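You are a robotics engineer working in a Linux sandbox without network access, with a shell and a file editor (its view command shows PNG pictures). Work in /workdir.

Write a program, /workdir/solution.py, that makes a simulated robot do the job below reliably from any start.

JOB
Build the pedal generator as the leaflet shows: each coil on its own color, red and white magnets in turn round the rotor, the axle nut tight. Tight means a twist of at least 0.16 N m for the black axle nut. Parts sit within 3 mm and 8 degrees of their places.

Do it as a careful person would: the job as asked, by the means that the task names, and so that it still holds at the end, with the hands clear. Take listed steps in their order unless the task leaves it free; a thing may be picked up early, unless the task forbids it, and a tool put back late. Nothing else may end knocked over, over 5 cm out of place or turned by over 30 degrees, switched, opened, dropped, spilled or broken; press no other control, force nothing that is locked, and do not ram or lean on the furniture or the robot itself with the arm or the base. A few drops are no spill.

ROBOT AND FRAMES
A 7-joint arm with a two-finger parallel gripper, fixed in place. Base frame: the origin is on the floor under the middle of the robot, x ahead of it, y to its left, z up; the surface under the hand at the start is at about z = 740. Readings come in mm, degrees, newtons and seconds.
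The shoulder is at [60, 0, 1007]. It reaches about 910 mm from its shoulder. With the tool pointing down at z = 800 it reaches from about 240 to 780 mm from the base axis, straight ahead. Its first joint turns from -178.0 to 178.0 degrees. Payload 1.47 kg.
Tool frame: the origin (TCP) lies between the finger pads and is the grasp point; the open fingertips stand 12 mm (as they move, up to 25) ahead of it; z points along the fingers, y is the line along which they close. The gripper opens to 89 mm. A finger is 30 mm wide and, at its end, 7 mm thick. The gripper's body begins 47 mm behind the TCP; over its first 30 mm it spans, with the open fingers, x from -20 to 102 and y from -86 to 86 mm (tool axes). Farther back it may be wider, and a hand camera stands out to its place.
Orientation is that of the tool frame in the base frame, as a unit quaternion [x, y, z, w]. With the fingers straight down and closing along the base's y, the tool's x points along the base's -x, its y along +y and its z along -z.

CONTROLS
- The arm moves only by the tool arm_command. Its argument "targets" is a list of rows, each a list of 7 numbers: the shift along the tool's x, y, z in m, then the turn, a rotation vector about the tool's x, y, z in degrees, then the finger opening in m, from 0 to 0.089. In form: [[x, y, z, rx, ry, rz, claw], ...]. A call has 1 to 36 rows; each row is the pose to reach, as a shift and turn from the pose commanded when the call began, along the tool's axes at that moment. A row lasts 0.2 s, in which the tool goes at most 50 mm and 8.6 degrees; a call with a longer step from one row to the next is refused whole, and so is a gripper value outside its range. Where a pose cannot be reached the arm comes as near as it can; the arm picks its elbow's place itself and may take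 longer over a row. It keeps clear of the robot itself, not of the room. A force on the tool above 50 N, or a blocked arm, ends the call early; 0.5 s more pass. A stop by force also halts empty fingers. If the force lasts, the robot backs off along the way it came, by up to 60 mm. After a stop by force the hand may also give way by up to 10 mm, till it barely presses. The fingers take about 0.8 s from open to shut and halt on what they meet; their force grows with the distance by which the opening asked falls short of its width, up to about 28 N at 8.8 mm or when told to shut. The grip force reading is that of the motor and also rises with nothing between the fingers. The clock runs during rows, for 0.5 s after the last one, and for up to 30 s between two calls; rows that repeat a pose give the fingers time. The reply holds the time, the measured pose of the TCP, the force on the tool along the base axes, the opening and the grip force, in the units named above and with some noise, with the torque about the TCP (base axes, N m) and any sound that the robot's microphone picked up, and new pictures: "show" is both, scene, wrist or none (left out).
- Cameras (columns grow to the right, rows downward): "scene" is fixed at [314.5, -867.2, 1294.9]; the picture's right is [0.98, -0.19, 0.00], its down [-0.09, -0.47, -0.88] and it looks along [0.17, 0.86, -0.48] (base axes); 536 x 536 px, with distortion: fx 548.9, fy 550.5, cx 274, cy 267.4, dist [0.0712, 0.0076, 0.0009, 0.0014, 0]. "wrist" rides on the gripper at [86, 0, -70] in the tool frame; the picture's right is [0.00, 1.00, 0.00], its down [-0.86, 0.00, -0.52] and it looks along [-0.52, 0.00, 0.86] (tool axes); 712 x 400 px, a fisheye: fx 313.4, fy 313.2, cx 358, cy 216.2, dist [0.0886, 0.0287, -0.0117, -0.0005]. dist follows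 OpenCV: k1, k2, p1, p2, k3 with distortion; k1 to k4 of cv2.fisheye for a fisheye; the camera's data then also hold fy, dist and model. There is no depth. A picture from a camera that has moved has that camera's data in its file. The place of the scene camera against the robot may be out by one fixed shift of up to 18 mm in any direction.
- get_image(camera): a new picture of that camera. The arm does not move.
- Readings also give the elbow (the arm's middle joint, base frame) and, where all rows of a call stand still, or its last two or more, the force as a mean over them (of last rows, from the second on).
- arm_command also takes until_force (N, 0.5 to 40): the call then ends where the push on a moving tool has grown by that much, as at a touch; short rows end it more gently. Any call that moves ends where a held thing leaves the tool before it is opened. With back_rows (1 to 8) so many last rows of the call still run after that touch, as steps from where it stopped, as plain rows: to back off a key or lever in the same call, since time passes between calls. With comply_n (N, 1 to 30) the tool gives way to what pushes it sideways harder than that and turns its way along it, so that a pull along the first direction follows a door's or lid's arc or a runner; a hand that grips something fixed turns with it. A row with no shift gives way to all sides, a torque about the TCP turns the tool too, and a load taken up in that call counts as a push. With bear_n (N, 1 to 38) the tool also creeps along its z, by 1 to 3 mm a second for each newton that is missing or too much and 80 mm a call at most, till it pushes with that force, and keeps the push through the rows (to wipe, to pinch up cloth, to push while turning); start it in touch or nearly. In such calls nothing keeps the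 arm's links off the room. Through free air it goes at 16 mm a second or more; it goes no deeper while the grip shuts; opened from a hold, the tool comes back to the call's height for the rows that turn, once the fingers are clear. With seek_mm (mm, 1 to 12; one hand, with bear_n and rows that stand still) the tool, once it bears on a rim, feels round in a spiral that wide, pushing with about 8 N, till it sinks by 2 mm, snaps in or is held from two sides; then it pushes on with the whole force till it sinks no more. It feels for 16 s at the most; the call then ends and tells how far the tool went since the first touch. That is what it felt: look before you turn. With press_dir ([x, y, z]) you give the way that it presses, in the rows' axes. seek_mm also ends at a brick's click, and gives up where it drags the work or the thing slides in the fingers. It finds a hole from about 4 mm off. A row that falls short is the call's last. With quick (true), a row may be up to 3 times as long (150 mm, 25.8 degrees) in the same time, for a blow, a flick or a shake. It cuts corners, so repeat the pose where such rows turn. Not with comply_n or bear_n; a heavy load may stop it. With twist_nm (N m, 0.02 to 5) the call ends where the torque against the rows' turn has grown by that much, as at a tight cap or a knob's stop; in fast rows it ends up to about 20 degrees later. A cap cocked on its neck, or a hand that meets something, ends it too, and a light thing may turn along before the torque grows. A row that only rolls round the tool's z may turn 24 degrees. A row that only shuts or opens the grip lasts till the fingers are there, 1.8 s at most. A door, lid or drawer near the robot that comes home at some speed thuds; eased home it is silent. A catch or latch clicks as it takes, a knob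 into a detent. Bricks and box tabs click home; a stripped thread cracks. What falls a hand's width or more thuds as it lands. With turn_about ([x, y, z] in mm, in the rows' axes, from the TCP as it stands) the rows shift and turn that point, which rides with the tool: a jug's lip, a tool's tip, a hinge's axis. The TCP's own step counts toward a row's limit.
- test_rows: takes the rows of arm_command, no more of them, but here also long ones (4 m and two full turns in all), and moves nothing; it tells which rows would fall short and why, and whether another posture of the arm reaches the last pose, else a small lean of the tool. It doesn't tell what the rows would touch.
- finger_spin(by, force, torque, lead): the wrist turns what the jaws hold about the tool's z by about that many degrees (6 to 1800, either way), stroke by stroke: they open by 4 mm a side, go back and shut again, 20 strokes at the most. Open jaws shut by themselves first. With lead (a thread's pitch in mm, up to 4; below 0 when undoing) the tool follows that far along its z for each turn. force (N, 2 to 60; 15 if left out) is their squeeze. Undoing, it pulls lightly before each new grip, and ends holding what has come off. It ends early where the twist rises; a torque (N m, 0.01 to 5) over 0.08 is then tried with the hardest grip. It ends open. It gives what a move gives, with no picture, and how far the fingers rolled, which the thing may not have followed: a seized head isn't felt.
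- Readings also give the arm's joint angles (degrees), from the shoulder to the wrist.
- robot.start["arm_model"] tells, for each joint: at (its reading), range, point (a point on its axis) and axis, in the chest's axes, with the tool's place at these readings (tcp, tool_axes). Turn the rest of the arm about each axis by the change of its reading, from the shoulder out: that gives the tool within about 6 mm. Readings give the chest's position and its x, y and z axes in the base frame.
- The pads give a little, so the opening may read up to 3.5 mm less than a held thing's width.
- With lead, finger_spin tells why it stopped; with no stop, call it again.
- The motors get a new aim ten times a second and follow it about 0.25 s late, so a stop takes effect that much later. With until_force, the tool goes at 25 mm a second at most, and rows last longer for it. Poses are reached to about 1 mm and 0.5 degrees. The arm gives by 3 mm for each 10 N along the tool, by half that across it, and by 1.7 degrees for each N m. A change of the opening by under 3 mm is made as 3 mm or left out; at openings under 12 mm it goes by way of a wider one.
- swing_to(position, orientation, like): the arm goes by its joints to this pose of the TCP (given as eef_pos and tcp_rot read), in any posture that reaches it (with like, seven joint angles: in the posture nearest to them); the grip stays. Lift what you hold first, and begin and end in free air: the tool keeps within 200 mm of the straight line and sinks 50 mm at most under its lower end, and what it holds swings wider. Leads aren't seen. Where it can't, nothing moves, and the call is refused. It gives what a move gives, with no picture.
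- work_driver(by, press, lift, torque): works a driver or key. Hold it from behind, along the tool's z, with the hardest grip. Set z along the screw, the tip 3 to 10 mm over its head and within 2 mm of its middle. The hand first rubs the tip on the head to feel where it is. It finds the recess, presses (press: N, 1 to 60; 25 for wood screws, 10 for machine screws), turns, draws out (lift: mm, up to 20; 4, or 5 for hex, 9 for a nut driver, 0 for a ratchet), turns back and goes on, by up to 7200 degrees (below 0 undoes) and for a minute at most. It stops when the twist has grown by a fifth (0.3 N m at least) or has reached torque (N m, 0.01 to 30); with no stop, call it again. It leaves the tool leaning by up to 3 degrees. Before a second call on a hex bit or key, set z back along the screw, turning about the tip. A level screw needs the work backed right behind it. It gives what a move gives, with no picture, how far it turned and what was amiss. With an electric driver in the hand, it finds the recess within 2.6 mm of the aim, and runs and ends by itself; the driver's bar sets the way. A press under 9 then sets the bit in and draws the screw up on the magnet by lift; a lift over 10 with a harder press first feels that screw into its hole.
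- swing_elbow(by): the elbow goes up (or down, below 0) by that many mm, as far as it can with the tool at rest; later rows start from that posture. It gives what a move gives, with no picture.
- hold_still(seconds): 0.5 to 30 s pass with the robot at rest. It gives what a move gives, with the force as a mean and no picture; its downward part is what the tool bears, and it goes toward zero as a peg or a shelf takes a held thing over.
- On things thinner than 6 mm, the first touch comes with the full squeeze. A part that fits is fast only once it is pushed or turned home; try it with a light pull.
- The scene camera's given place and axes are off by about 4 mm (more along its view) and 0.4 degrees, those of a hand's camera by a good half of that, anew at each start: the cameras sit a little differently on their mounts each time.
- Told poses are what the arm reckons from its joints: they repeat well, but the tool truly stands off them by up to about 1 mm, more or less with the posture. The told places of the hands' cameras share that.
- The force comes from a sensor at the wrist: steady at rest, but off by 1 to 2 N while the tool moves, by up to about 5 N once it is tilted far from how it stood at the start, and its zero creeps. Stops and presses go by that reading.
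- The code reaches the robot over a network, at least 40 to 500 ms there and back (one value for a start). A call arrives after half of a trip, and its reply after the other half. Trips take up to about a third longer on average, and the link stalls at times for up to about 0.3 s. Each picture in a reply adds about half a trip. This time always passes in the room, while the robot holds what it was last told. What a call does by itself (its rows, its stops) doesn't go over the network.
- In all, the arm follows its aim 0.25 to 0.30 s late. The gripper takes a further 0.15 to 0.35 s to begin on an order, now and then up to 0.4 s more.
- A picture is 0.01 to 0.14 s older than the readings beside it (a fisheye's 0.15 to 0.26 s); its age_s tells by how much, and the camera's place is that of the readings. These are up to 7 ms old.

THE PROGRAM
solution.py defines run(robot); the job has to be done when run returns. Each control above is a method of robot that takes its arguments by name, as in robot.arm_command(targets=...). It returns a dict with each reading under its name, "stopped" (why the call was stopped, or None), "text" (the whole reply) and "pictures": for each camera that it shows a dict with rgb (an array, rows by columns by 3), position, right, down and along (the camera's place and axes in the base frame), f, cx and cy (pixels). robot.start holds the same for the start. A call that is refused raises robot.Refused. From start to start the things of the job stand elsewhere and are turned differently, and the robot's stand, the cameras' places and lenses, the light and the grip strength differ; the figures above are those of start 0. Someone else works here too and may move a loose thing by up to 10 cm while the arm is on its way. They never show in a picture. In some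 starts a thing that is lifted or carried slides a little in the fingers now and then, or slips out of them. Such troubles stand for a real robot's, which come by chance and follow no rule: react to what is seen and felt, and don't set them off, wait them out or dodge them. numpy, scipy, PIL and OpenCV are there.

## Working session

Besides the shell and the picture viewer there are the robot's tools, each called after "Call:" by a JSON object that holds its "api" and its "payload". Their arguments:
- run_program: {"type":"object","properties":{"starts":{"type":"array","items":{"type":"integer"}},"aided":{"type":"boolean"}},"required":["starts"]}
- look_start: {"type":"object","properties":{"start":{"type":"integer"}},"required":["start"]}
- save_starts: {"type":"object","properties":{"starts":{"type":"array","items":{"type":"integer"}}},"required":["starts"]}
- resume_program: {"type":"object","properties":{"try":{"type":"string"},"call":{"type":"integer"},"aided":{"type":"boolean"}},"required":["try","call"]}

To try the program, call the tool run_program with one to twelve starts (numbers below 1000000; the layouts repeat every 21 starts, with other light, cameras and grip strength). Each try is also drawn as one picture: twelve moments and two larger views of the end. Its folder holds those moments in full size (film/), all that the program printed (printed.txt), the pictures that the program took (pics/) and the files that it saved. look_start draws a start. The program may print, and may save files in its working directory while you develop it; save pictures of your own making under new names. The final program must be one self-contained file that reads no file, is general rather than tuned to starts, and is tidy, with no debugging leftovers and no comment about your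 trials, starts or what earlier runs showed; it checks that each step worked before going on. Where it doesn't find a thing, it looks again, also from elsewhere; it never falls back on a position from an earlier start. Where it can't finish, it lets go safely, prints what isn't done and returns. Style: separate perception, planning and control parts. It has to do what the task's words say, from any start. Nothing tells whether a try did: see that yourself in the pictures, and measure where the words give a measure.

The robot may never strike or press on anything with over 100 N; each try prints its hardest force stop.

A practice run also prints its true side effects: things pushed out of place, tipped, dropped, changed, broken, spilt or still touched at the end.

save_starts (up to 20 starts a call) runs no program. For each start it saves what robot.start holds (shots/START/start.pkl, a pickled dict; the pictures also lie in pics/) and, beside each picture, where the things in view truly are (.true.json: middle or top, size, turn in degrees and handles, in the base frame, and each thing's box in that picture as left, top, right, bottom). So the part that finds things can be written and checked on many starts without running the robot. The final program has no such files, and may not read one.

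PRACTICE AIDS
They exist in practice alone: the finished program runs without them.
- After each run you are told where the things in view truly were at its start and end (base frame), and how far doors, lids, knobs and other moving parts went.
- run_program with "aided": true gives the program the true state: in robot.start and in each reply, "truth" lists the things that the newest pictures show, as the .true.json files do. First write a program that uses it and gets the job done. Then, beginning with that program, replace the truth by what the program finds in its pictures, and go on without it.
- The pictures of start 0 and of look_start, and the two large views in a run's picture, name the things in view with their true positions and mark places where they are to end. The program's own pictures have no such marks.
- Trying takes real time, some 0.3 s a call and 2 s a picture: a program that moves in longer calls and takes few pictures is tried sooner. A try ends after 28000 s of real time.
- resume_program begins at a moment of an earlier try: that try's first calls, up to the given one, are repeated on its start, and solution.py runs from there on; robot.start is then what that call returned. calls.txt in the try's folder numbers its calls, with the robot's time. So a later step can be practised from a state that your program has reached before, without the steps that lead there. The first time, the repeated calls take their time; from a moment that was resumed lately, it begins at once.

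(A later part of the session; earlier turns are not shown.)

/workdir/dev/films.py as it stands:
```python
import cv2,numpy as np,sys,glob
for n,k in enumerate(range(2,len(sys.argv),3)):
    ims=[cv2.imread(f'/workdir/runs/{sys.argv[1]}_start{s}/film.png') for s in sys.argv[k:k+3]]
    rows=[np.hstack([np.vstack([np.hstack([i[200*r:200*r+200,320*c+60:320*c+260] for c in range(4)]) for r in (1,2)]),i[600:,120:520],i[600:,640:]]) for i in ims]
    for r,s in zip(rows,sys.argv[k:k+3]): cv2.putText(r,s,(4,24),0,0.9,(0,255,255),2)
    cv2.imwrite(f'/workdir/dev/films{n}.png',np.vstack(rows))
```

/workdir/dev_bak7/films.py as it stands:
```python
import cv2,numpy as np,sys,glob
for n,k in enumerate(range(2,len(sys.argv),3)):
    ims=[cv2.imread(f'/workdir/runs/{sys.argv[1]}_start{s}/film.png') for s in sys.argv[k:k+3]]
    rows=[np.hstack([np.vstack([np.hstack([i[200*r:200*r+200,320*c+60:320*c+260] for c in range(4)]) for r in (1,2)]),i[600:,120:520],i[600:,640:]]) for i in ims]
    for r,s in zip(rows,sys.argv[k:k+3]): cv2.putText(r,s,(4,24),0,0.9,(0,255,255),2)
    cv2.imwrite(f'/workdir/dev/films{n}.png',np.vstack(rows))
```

Call:
{"api": "run_program", "payload": {"starts": [64,65,66,67,68,69]}}

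```text
start 64: the program ran to its end; ended at 979 s after 369 calls; force stops 0; side effects: none; picture: runs/044_start64/film.png
truly, at the start (base frame, mm): stator plate middle [410.0, -415.0, 794.0], turned -139.0 degrees; yellow coil middle [462.0, -281.0, 758.0], turned -162.0 degrees; green coil middle [647.0, -208.0, 758.0], turned -135.0 degrees; blue coil middle [624.0, -471.0, 756.0], turned -119.0 degrees; yellow coil middle [442.0, -199.0, 750.0], turned -160.0 degrees; green coil middle [489.0, -173.0, 750.0], turned -52.0 degrees; blue coil middle [686.0, -96.0, 750.0], turned -88.0 degrees; brass axle sleeve middle [530.0, -372.0, 759.0], turned -21.0 degrees; magnet rotor middle [699.0, -343.0, 774.0], turned 138.0 degrees; north magnet middle [371.0, -546.0, 748.0], turned -63.0 degrees; south magnet middle [267.0, -466.0, 756.0], turned -104.0 degrees; north magnet middle [261.0, -583.0, 756.0], turned -162.0 degrees; south magnet middle [219.0, -633.0, 756.0], turned -45.0 degrees; north magnet middle [93.0, -536.0, 748.0], turned 122.0 degrees; south magnet middle [262.0, -517.0, 756.0], turned -135.0 degrees; north magnet middle [149.0, -621.0, 756.0], turned 48.0 degrees
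truly, at the end (base frame, mm): stator plate middle [410.0, -415.0, 794.0], turned -139.0 degrees; blue coil middle [367.0, -400.0, 763.0], turned -55.0 degrees; yellow coil middle [376.0, -446.0, 763.0], turned 147.0 degrees; magnet rotor middle [410.0, -415.0, 800.0], turned 152.0 degrees; steel keeper disc middle [411.0, -415.0, 802.0], turned -149.0 degrees; teal drive pulley middle [410.0, -415.0, 817.0], turned -87.0 degrees; thrust bearing middle [410.0, -415.0, 830.0], turned 148.0 degrees; black axle nut middle [410.0, -415.0, 843.0], turned 167.0 degrees; coil kit board middle [622.0, -290.0, 744.0], turned -135.0 degrees; magnet kit board middle [269.0, -643.0, 744.0], turned -135.0 degrees; pedal generator leaflet middle [659.0, -642.0, 873.0], turned -135.0 degrees
Trying again: the blue coil has slipped out of the fingers.
Trying again: the blue coil has slipped out of the fingers.
Trying again: the blue coil has slipped out of the fingers.
Trying again: the rotor has slipped out of the fingers.
Trying again: the nut doesn't come tight.
The generator is built, and its nut is tight.

start 65: the program ran to its end; ended at 696 s after 287 calls; force stops 0; side effects: none; picture: runs/044_start65/film.png
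truly, at the start (base frame, mm): stator plate middle [382.0, -392.0, 794.0], turned 53.0 degrees; yellow coil middle [615.0, -239.0, 758.0], turned 152.0 degrees; green coil middle [654.0, -457.0, 755.0], turned -32.0 degrees; blue coil middle [637.0, -189.0, 758.0], turned 61.0 degrees; yellow coil middle [542.0, -244.0, 758.0], turned 32.0 degrees; green coil middle [388.0, -155.0, 750.0], turned -111.0 degrees; blue coil middle [672.0, -124.0, 750.0], turned -158.0 degrees; brass axle sleeve middle [504.0, -342.0, 759.0], turned 129.0 degrees; magnet rotor middle [726.0, -312.0, 774.0], turned 123.0 degrees; north magnet middle [310.0, -542.0, 756.0], turned 172.0 degrees; south magnet middle [263.0, -449.0, 748.0], turned -124.0 degrees; north magnet middle [306.0, -612.0, 756.0], turned 130.0 degrees; south magnet middle [219.0, -633.0, 756.0], turned -45.0 degrees; north magnet middle [114.0, -462.0, 748.0], turned -159.0 degrees; south magnet middle [171.0, -429.0, 748.0], turned -160.0 degrees; north magnet middle [199.0, -589.0, 756.0], turned -156.0 degrees
truly, at the end (base frame, mm): stator plate middle [382.0, -392.0, 794.0], turned 53.0 degrees; green coil middle [364.0, -350.0, 763.0], turned -13.0 degrees; yellow coil middle [410.0, -355.0, 763.0], turned 78.0 degrees; magnet rotor middle [382.0, -392.0, 800.0], turned 103.0 degrees; north magnet middle [372.0, -347.0, 786.0], turned -77.0 degrees; steel keeper disc middle [382.0, -392.0, 802.0], turned -77.0 degrees; teal drive pulley middle [383.0, -392.0, 817.0], turned -17.0 degrees; thrust bearing middle [382.0, -392.0, 830.0], turned 154.0 degrees; black axle nut middle [382.0, -392.0, 843.0], turned 114.0 degrees; coil kit board middle [622.0, -290.0, 744.0], turned -135.0 degrees; magnet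 kit board middle [269.0, -643.0, 744.0], turned -135.0 degrees; pedal generator leaflet middle [636.0, -664.0, 873.0], turned -134.0 degrees
The generator is built, and its nut is tight.

start 66: the program ran to its end; ended at 715 s after 280 calls; force stops 0; side effects: none; picture: runs/044_start66/film.png
truly, at the start (base frame, mm): stator plate middle [524.0, -1.0, 794.0], turned 99.0 degrees; yellow coil middle [637.0, 155.0, 758.0], turned 109.0 degrees; green coil middle [539.0, 368.0, 755.0], turned -85.0 degrees; blue coil middle [555.0, 160.0, 758.0], turned -90.0 degrees; yellow coil middle [503.0, 233.0, 758.0], turned 82.0 degrees; green coil middle [397.0, 167.0, 750.0], turned 128.0 degrees; blue coil middle [501.0, 310.0, 758.0], turned -90.0 degrees; brass axle sleeve middle [690.0, 160.0, 759.0], turned -90.0 degrees; magnet rotor middle [706.0, 292.0, 774.0], turned 178.0 degrees; north magnet middle [681.0, -145.0, 756.0], turned 129.0 degrees; south magnet middle [553.0, -237.0, 756.0], turned -90.0 degrees; north magnet middle [553.0, -349.0, 756.0], turned -90.0 degrees; south magnet middle [471.0, -122.0, 747.0], turned -2.0 degrees; north magnet middle [299.0, -258.0, 748.0], turned -138.0 degrees; south magnet middle [397.0, -213.0, 748.0], turned 178.0 degrees; north magnet middle [400.0, -270.0, 748.0], turned 175.0 degrees
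truly, at the end (base frame, mm): stator plate middle [524.0, -1.0, 794.0], turned 99.0 degrees; green coil middle [481.0, 16.0, 763.0], turned -63.0 degrees; magnet rotor middle [524.0, -1.0, 800.0], turned 143.0 degrees; steel keeper disc middle [524.0, -1.0, 802.0], turned 142.0 degrees; teal drive pulley middle [523.0, -1.0, 817.0], turned -157.0 degrees; thrust bearing middle [524.0, -1.0, 830.0], turned -34.0 degrees; black axle nut middle [524.0, -1.0, 843.0], turned -101.0 degrees; coil kit board middle [595.0, 235.0, 744.0], turned -90.0 degrees; magnet kit board middle [595.0, -265.0, 744.0], turned -90.0 degrees; pedal generator leaflet middle [869.0, -33.0, 873.0], turned -89.0 degrees
The generator is built, and its nut is tight.

start 67: the program ran to its end; ended at 706 s after 283 calls; force stops 0; side effects: none; picture: runs/044_start67/film.png
truly, at the start (base frame, mm): stator plate middle [618.0, -173.0, 794.0], turned -88.0 degrees; yellow coil middle [566.0, -48.0, 755.0], turned 119.0 degrees; green coil middle [600.0, 73.0, 758.0], turned 173.0 degrees; blue coil middle [756.0, 30.0, 758.0], turned 87.0 degrees; yellow coil middle [448.0, 5.0, 750.0], turned -85.0 degrees; green coil middle [551.0, 85.0, 758.0], turned -90.0 degrees; blue coil middle [548.0, 205.0, 758.0], turned -74.0 degrees; brass axle sleeve middle [764.0, -31.0, 759.0], turned 140.0 degrees; magnet rotor middle [764.0, 135.0, 774.0], turned -7.0 degrees; north magnet middle [652.0, -297.0, 756.0], turned 83.0 degrees; south magnet middle [544.0, -281.0, 751.0], turned -112.0 degrees; north magnet middle [616.0, -542.0, 756.0], turned 143.0 degrees; south magnet middle [649.0, -384.0, 756.0], turned 168.0 degrees; north magnet middle [465.0, -427.0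, 748.0], turned -129.0 degrees; south magnet middle [558.0, -338.0, 756.0], turned -87.0 degrees; north magnet middle [396.0, -471.0, 748.0], turned -164.0 degrees
truly, at the end (base frame, mm): stator plate middle [618.0, -173.0, 794.0], turned -88.0 degrees; yellow coil middle [620.0, -219.0, 763.0], turned 105.0 degrees; green coil middle [659.0, -194.0, 763.0], turned -140.0 degrees; blue coil middle [579.0, -197.0, 763.0], turned -156.0 degrees; magnet rotor middle [618.0, -173.0, 800.0], turned -50.0 degrees; south magnet middle [613.0, -219.0, 786.0], turned -96.0 degrees; north magnet middle [582.0, -202.0, 786.0], turned 39.0 degrees; north magnet middle [647.0, -208.0, 786.0], turned -50.0 degrees; steel keeper disc middle [618.0, -173.0, 802.0], turned 10.0 degrees; teal drive pulley middle [618.0, -173.0, 817.0], turned 70.0 degrees; thrust bearing middle [618.0, -172.0, 830.0], turned -10.0 degrees; black axle nut middle [618.0, -173.0, 843.0], turned -21.0 degrees; pedal generator leaflet middle [915.0, -165.0, 873.0], turned -90.0 degrees; magnet kit board middle [656.0, -417.0, 744.0], turned -87.0 degrees; coil kit board middle [645.0, 85.0, 744.0], turned -90.0 degrees
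The generator is built, and its nut is tight.

start 68: the program ran to its end; ended at 877 s after 321 calls; force stops 0; side effects: none; picture: runs/044_start68/film.png
truly, at the start (base frame, mm): stator plate middle [502.0, -115.0, 794.0], turned -83.0 degrees; yellow coil middle [555.0, 135.0, 758.0], turned -90.0 degrees; green coil middle [723.0, 2.0, 755.0], turned -64.0 degrees; blue coil middle [469.0, 0.0, 755.0], turned 161.0 degrees; yellow coil middle [356.0, 62.0, 750.0], turned 85.0 degrees; green coil middle [475.0, 89.0, 758.0], turned -161.0 degrees; blue coil middle [501.0, 253.0, 758.0], turned 58.0 degrees; brass axle sleeve middle [619.0, 11.0, 759.0], turned 97.0 degrees; magnet rotor middle [655.0, 187.0, 774.0], turned -78.0 degrees; north magnet middle [712.0, -230.0, 748.0], turned -170.0 degrees; south magnet middle [569.0, -278.0, 756.0], turned -47.0 degrees; north magnet middle [553.0, -449.0, 756.0], turned -90.0 degrees; south magnet middle [485.0, -226.0, 748.0], turned -39.0 degrees; north magnet middle [471.0, -448.0, 756.0], turned 170.0 degrees; south magnet middle [424.0, -296.0, 748.0], turned 165.0 degrees; north magnet middle [422.0, -377.0, 748.0], turned 130.0 degrees
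truly, at the end (base frame, mm): stator plate middle [502.0, -115.0, 794.0], turned -83.0 degrees; yellow coil middle [508.0, -161.0, 763.0], turned -159.0 degrees; green coil middle [460.0, -97.0, 763.0], turned 35.0 degrees; blue coil middle [466.0, -143.0, 763.0], turned 147.0 degrees; magnet rotor middle [502.0, -115.0, 800.0], turned -107.0 degrees; south magnet middle [462.0, -137.0, 786.0], turned 28.0 degrees; north magnet middle [488.0, -159.0, 786.0], turned -107.0 degrees; steel keeper disc middle [502.0, -116.0, 802.0], turned 13.0 degrees; teal drive pulley middle [502.0, -116.0, 817.0], turned -47.0 degrees; thrust bearing middle [502.0, -115.0, 830.0], turned 13.0 degrees; black axle nut middle [502.0, -115.0, 843.0], turned -30.0 degrees; magnet kit board middle [595.0, -365.0, 744.0], turned -90.0 degrees; coil kit board middle [595.0, 135.0, 744.0], turned -90.0 degrees; pedal generator leaflet middle [866.0, -83.0, 873.0], turned -90.0 degrees
Trying again: the blue coil has slipped out of the fingers.
Trying again: the stator isn't where it was.
Trying again: the white magnet has slipped out of the fingers.
The generator is built, and its nut is tight.

start 69: the program ran to its end; ended at 850 s after 324 calls; force stops 0; side effects: none; picture: runs/044_start69/film.png
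truly, at the start (base frame, mm): stator plate middle [550.0, -165.0, 794.0], turned -90.0 degrees; yellow coil middle [585.0, -51.0, 755.0], turned 145.0 degrees; green coil middle [681.0, -35.0, 758.0], turned 97.0 degrees; blue coil middle [551.0, 85.0, 758.0], turned 13.0 degrees; yellow coil middle [434.0, -10.0, 750.0], turned 68.0 degrees; green coil middle [454.0, 76.0, 755.0], turned -124.0 degrees; blue coil middle [499.0, 218.0, 755.0], turned 83.0 degrees; brass axle sleeve middle [746.0, 11.0, 751.0], turned 89.0 degrees; magnet rotor middle [695.0, 139.0, 774.0], turned -74.0 degrees; north magnet middle [609.0, -343.0, 756.0], turned -142.0 degrees; south magnet middle [534.0, -555.0, 748.0], turned 95.0 degrees; north magnet middle [553.0, -499.0, 756.0], turned -90.0 degrees; south magnet middle [513.0, -336.0, 756.0], turned 107.0 degrees; north magnet middle [401.0, -386.0, 748.0], turned -175.0 degrees; south magnet middle [478.0, -322.0, 756.0], turned 59.0 degrees; north magnet middle [466.0, -374.0, 756.0], turned -49.0 degrees
truly, at the end (base frame, mm): stator plate middle [550.0, -165.0, 794.0], turned -90.0 degrees; green coil middle [590.0, -188.0, 763.0], turned 72.0 degrees; yellow coil middle [550.0, -211.0, 763.0], turned -15.0 degrees; blue coil middle [510.0, -188.0, 763.0], turned -23.0 degrees; magnet rotor middle [550.0, -165.0, 800.0], turned -100.0 degrees; north magnet middle [542.0, -210.0, 786.0], turned 80.0 degrees; south magnet middle [512.0, -191.0, 786.0], turned 35.0 degrees; steel keeper disc middle [550.0, -165.0, 802.0], turned 80.0 degrees; teal drive pulley middle [550.0, -165.0, 817.0], turned -41.0 degrees; thrust bearing middle [550.0, -165.0, 830.0], turned -41.0 degrees; black axle nut middle [550.0, -165.0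, 843.0], turned 75.0 degrees; magnet kit board middle [595.0, -415.0, 744.0], turned -90.0 degrees; coil kit board middle [595.0, 85.0, 744.0], turned -90.0 degrees; pedal generator leaflet middle [861.0, -181.0, 873.0], turned -89.0 degrees
Trying again: the fingers have not closed on the green coil as they should.
The generator is built, and its nut is tight.
```

```bash
cd /workdir; python3 dev/films.py 044 64 65 66 67 68 69; ls runs/044_start64 runs/044_start64/pics | head -30; grep -n "finger_spin\|twist" runs/044_start64/calls.txt | cut -c1-260
```

```text
runs/044_start64:
calls.txt
film
film.png
pics
printed.txt
solution.py

runs/044_start64/pics:
000_scene.json
000_scene.png
000_wrist.json
000_wrist.png
001_wrist.json
001_wrist.png
002_wrist.json
002_wrist.png
004_wrist.json
004_wrist.png
005_wrist.json
005_wrist.png
007_wrist.json
007_wrist.png
008_wrist.json
008_wrist.png
009_wrist.json
009_wrist.png
011_wrist.json
011_wrist.png
012_wrist.json
343:343 816.0 s finger_spin
344:344 878.2 s finger_spin
364:364 971.5 s finger_spin
```

View /workdir/runs/044_start64/film.png

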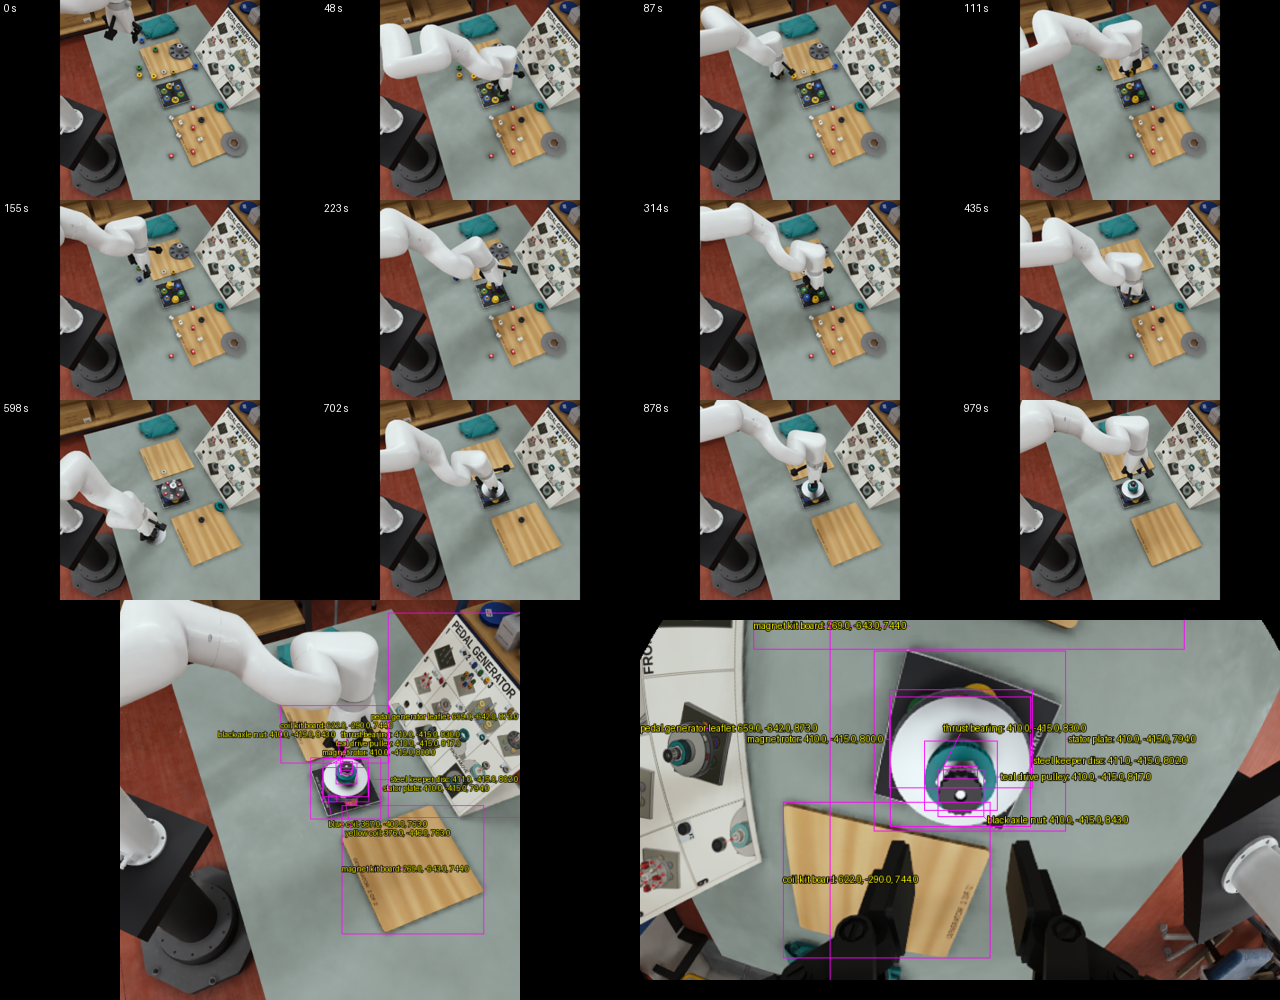

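```bash
cd /workdir; sed -n 336,372p runs/044_start64/calls.txt; for s in 65 66 67 68 69; do echo $s; grep -A3 -B1 finger_spin runs/044_start$s/calls.txt | tr '\n' ';'; echo; done; for f in runs/043*/notes.txt; do echo $f; grep "centre\|spin\|twist" $f | cut -c1-200; done
```

```text
336 740.4 s arm_command
337 741.9 s arm_command
338 742.8 s arm_command
339 744.0 s arm_command
340 749.8 s arm_command
341 751.8 s arm_command
342 752.7 s arm_command
343 816.0 s finger_spin
344 878.2 s finger_spin
345 879.6 s arm_command
346 881.9 s arm_command
347 884.4 s arm_command
348 886.9 s arm_command
349 918.7 s arm_command
350 921.2 s arm_command
351 923.7 s arm_command
352 926.2 s arm_command
353 928.5 s arm_command
354 930.9 s arm_command
355 933.4 s arm_command
356 935.9 s arm_command
357 938.4 s arm_command
358 946.9 s arm_command
359 949.6 s arm_command
360 951.1 s arm_command
361 952.9 s arm_command
362 954.4 s arm_command
363 955.4 s arm_command
364 971.5 s finger_spin
365 973.3 s arm_command
366 974.7 s arm_command
367 976.5 s arm_command
368 977.9 s arm_command
369 979.4 s arm_command
65
279 542.3 s arm_command;280 604.4 s finger_spin;281 666.2 s finger_spin;282 690.0 s finger_spin;283 691.6 s arm_command;284 692.6 s arm_command;285 693.9 s arm_command;
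66
272 557.7 s arm_command;273 619.3 s finger_spin;274 683.0 s finger_spin;275 708.2 s finger_spin;276 709.9 s arm_command;277 711.0 s arm_command;278 712.4 s arm_command;
67
275 550.2 s arm_command;276 613.4 s finger_spin;277 674.9 s finger_spin;278 699.7 s finger_spin;279 701.3 s arm_command;280 702.5 s arm_command;281 703.9 s arm_command;
68
313 717.6 s arm_command;314 780.7 s finger_spin;315 843.4 s finger_spin;316 868.9 s finger_spin;317 870.7 s arm_command;318 872.0 s arm_command;319 873.8 s arm_command;
69
316 690.3 s arm_command;317 753.5 s finger_spin;318 817.0 s finger_spin;319 842.4 s finger_spin;320 844.0 s arm_command;321 845.2 s arm_command;322 846.8 s arm_command;
runs/043_start45/notes.txt
308 685   centre [-0.54 -1.27  0.  ] 870.4
310 747   spin [524.1   0.2 866.4] : 910.0 strokes: 6
311 808   spin [524.   -0.4 863.1] : 910.0 strokes: 6
312 832 STOP: the twist at the wrist rose to the torque asked for
312 832   spin [523.6   0.1 862.7] : 133.0 strokes: 3 stopped: the twist at the wrist rose to the torque asked for
314 835   twist True [ 0.04 -0.02 -0.03] 28.9
runs/043_start46/notes.txt
299 619   centre [-0.05 -0.46  0.  ] 870.1
301 681   spin [ 689.5 -170.7  864.6] : 940.0 strokes: 6
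302 744   spin [ 690.  -170.5  860.9] : 900.0 strokes: 6
303 768 STOP: the twist at the wrist rose to the torque asked for
303 768   spin [ 689.7 -169.9  860.3] : 110.0 strokes: 3 stopped: the twist at the wrist rose to the torque asked for
305 771   twist True [ 0.08  0.01 -0.07] 29.2
runs/043_start63/notes.txt
276 665   centre [2.27 3.07 0.  ] 871.2
278 729   spin [548.4 -15.  869.2] : 930.0 strokes: 6
279 793   spin [549.2 -14.3 866.2] : 900.0 strokes: 6
280 818 STOP: the twist at the wrist rose to the torque asked for
280 818   spin [549.3 -14.8 866.1] : 131.0 strokes: 3 stopped: the twist at the wrist rose to the torque asked for
282 821   twist True [-0.02 -0.05 -0.06] 30.0
runs/043_start71/notes.txt
280 594   centre [-0.11 -0.47  0.  ] 872.2
282 657   spin [ 493.3 -119.4  868.1] : 910.0 strokes: 6
283 719   spin [ 493.4 -119.6  865.2] : 900.0 strokes: 6
284 744 STOP: the twist at the wrist rose to the torque asked for
284 744   spin [ 494.1 -119.6  864.5] : 133.0 strokes: 3 stopped: the twist at the wrist rose to the torque asked for
286 747   twist True [ 0.13  0.01 -0.19] 28.8
runs/043_start72/notes.txt
333 756   centre [1.58 1.04 0.  ] 870.4
335 819   spin [531.8 -47.1 864.8] : 920.0 strokes: 6
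336 882   spin [532.5 -46.8 860.7] : 910.0 strokes: 6
337 908 STOP: the twist at the wrist rose to the torque asked for
337 908   spin [532.2 -47.2 860.3] : 133.0 strokes: 3 stopped: the twist at the wrist rose to the torque asked for
339 910   twist True [ 0.06 -0.12 -0.03] 28.8
runs/043_start75/notes.txt
325 724   centre [-2.3   0.63  0.  ] 870.8
327 786   spin [ 428.9 -533.8  866.5] : 940.0 strokes: 6
345 862   centre [ 1.52 -1.86  0.  ] 867.0
347 934 STOP: the twist at the wrist rose to the torque asked for
347 934   spin [ 427.9 -533.4  865.5] : 1020.0 strokes: 8 stopped: the twist at the wrist rose to the torque asked for
349 937   twist True [-0.03  0.   -0.02] 28.9
runs/043_start78/notes.txt
350 738   centre [-0.87  0.28  0.  ] 871.8
352 801   spin [530.9 -63.8 866. ] : 920.0 strokes: 6
353 863   spin [530.5 -65.1 863.1] : 900.0 strokes: 6
354 888 STOP: the twist at the wrist rose to the torque asked for
354 888   spin [530.5 -63.2 862.7] : 133.0 strokes: 3 stopped: the twist at the wrist rose to the torque asked for
356 890   twist True [ 0.01 -0.02 -0.04] 29.3
runs/043_start80/notes.txt
342 836   centre [1.16 0.29 0.  ] 871.6
344 899   spin [ 527.7 -115.5  868.3] : 910.0 strokes: 6
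345 962   spin [ 527.8 -115.2  865.4] : 910.0 strokes: 6
346 988 STOP: the twist at the wrist rose to the torque asked for
346 988   spin [ 527.8 -115.2  865.1] : 132.0 strokes: 3 stopped: the twist at the wrist rose to the torque asked for
348 991   twist True [ 0.   -0.07 -0.05] 28.8
```

View /workdir/dev/films0.png

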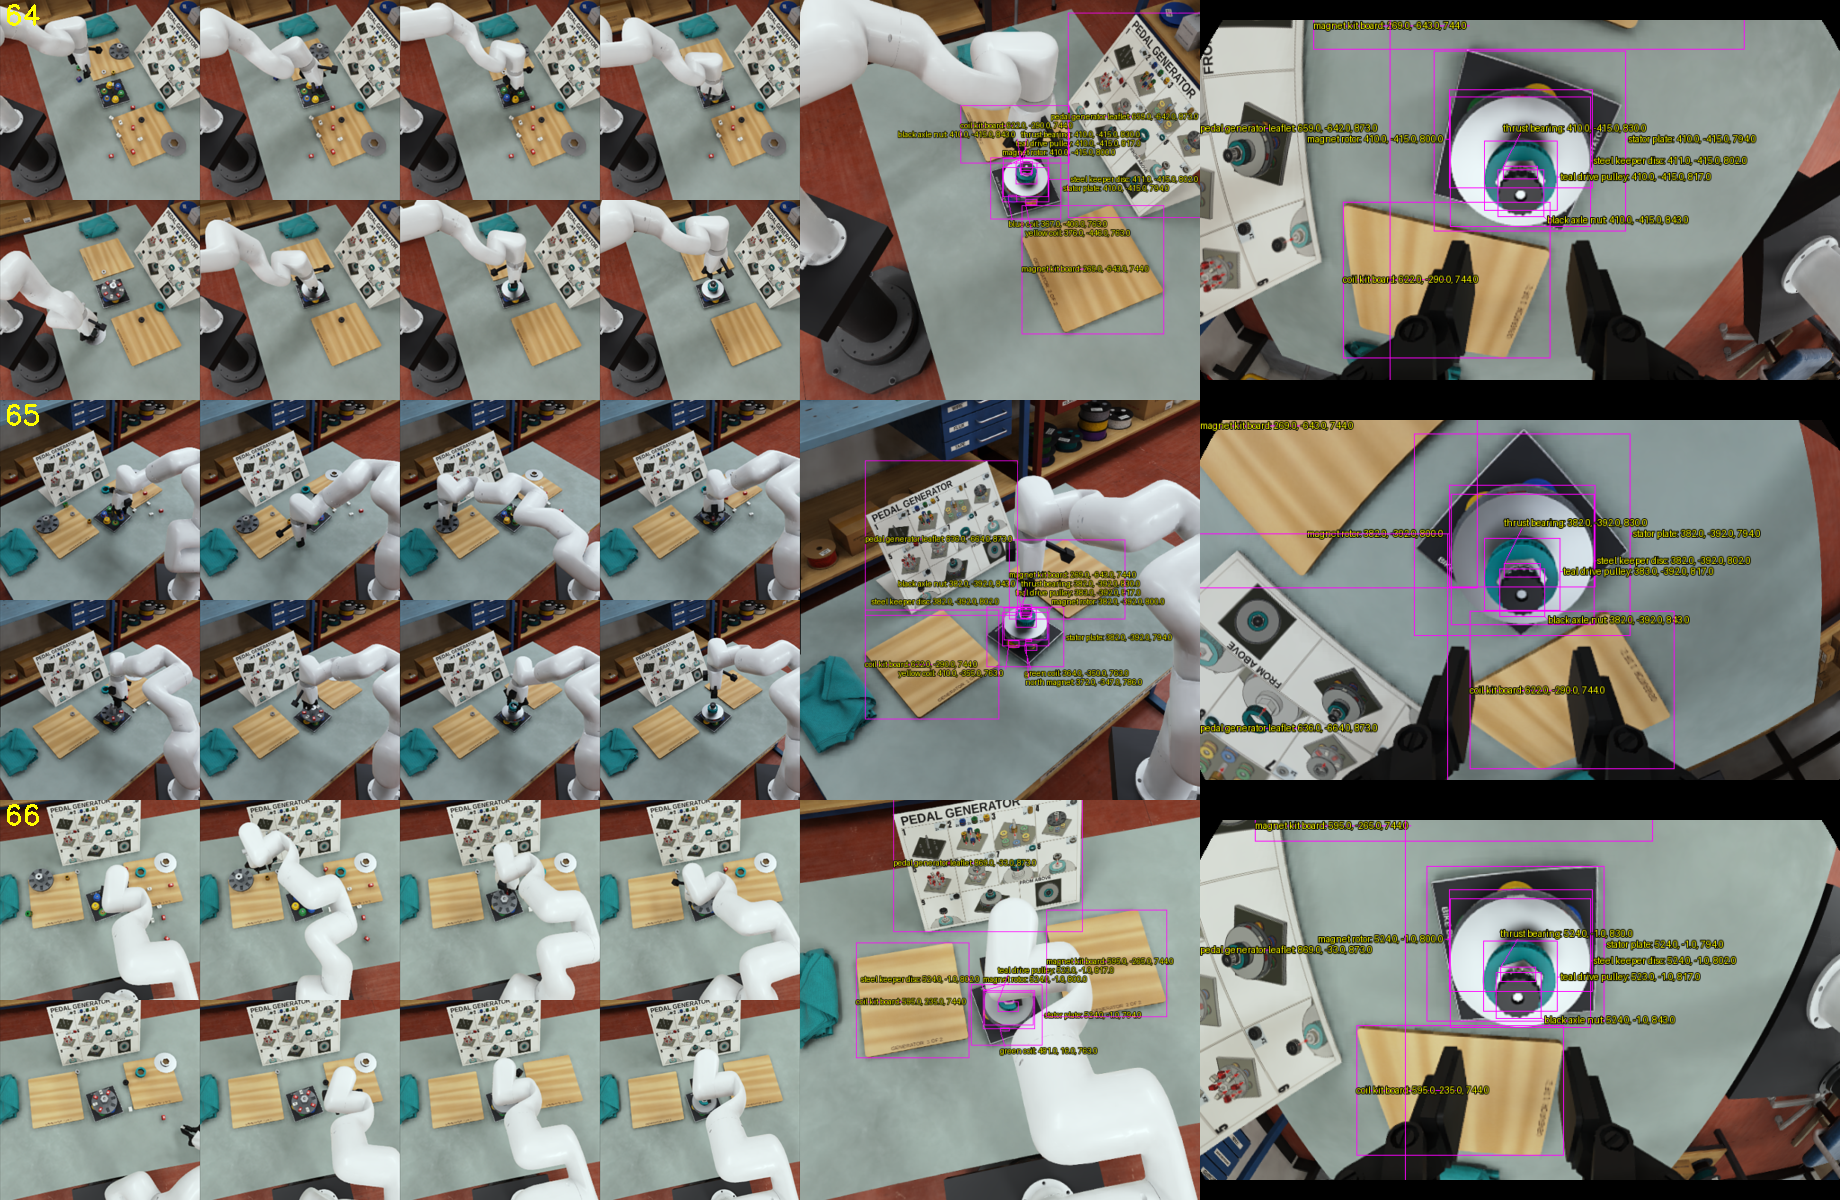

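View /workdir/dev/films1.png

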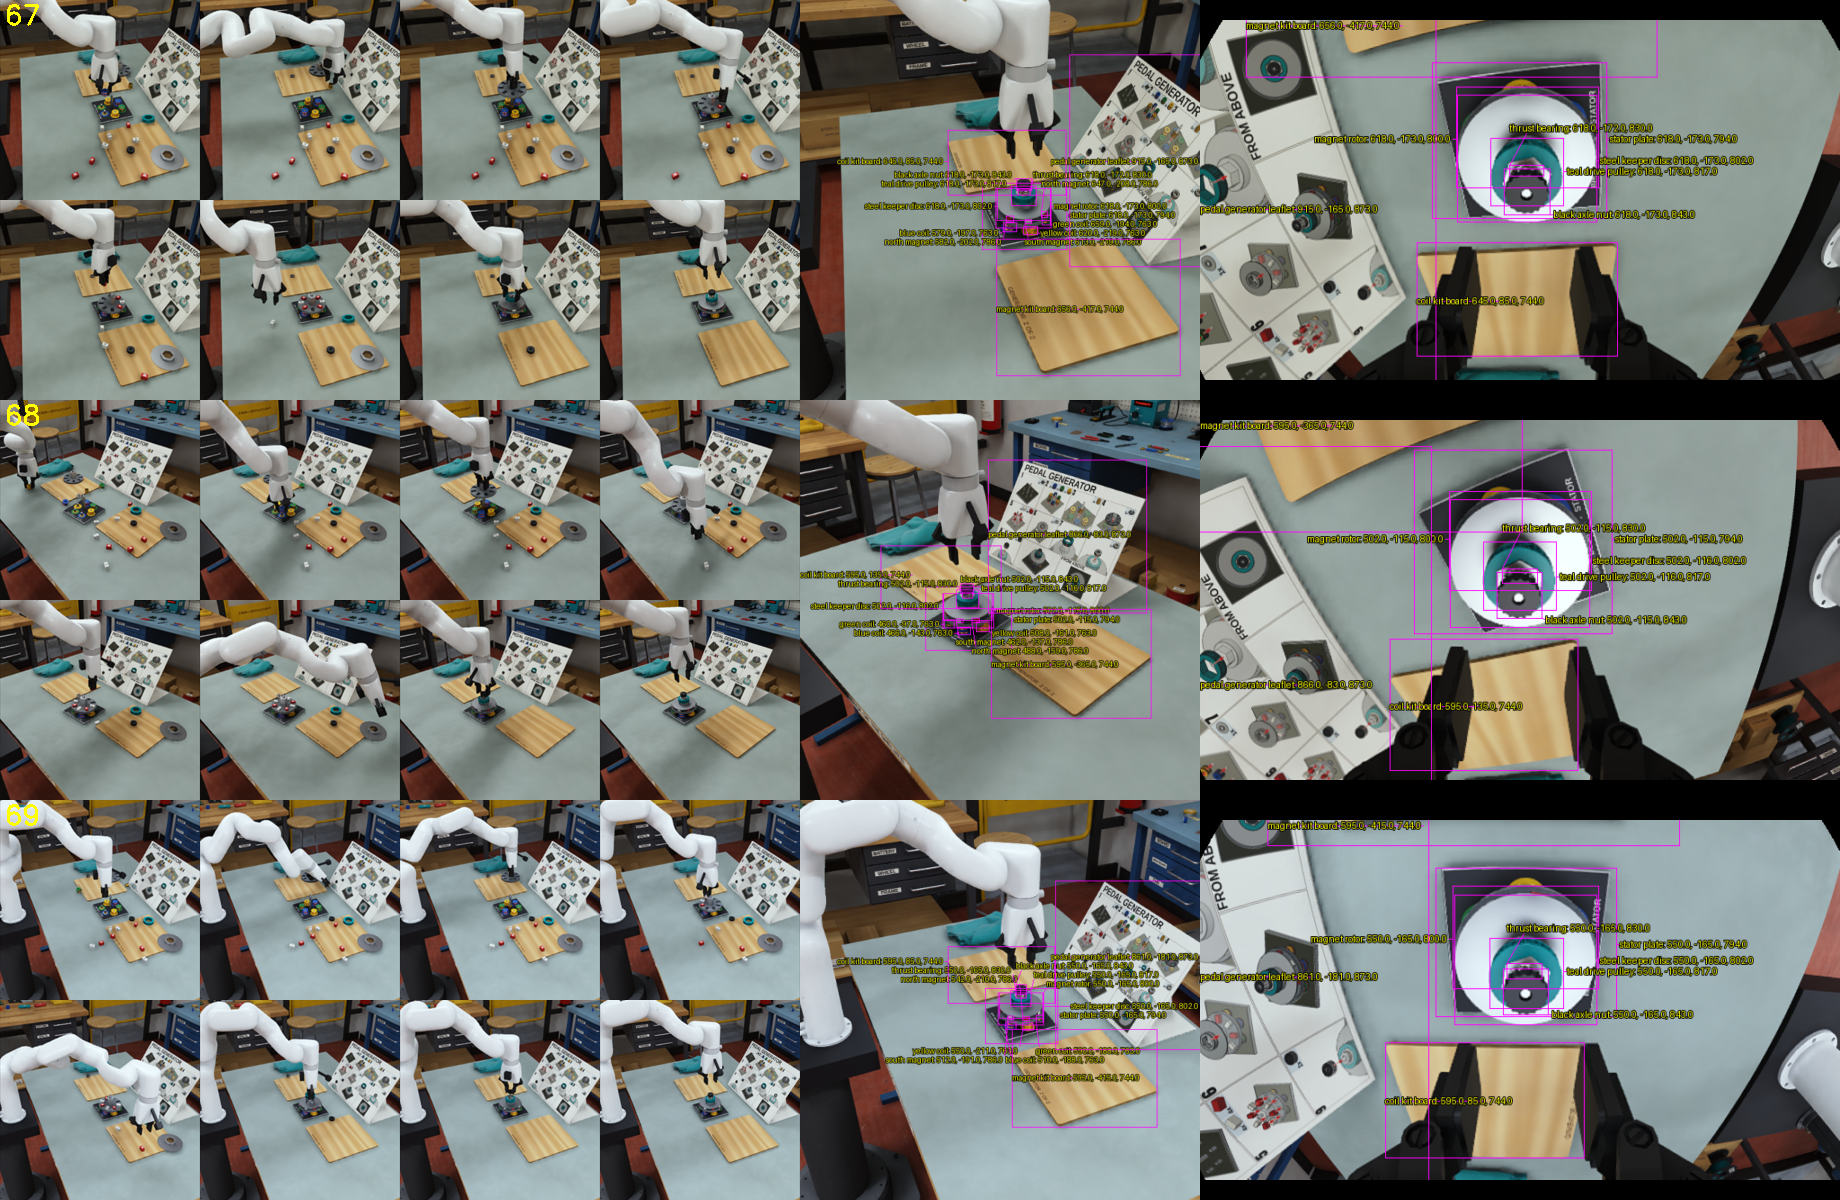

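```bash
cd /workdir; cat dev/sheet.py; ls runs/044_start68/pics/*.png | wc -l; python3 dev/sheet.py 044_start68 10 110
```

```text
import sys,glob,cv2,numpy as np
run=sys.argv[1]; fs=sorted(glob.glob(f'/workdir/runs/{run}/pics/*wrist.png'))
a,b=(int(sys.argv[2]),int(sys.argv[3])) if len(sys.argv)>3 else (0,len(fs))
ims=[]
for f in fs[a:b]:
    im=cv2.imread(f)[0:300,156:556]; im=cv2.resize(im,(200,150),interpolation=cv2.INTER_AREA)
    cv2.putText(im,f.split('/')[-1][:3],(2,12),0,0.45,(0,255,255),1); ims.append(im)
n=8
while len(ims)%n: ims.append(np.zeros_like(ims[0]))
cv2.imwrite('/workdir/dev/sheet.png',np.vstack([np.hstack(ims[i:i+n]) for i in range(0,len(ims),n)]))
113
```

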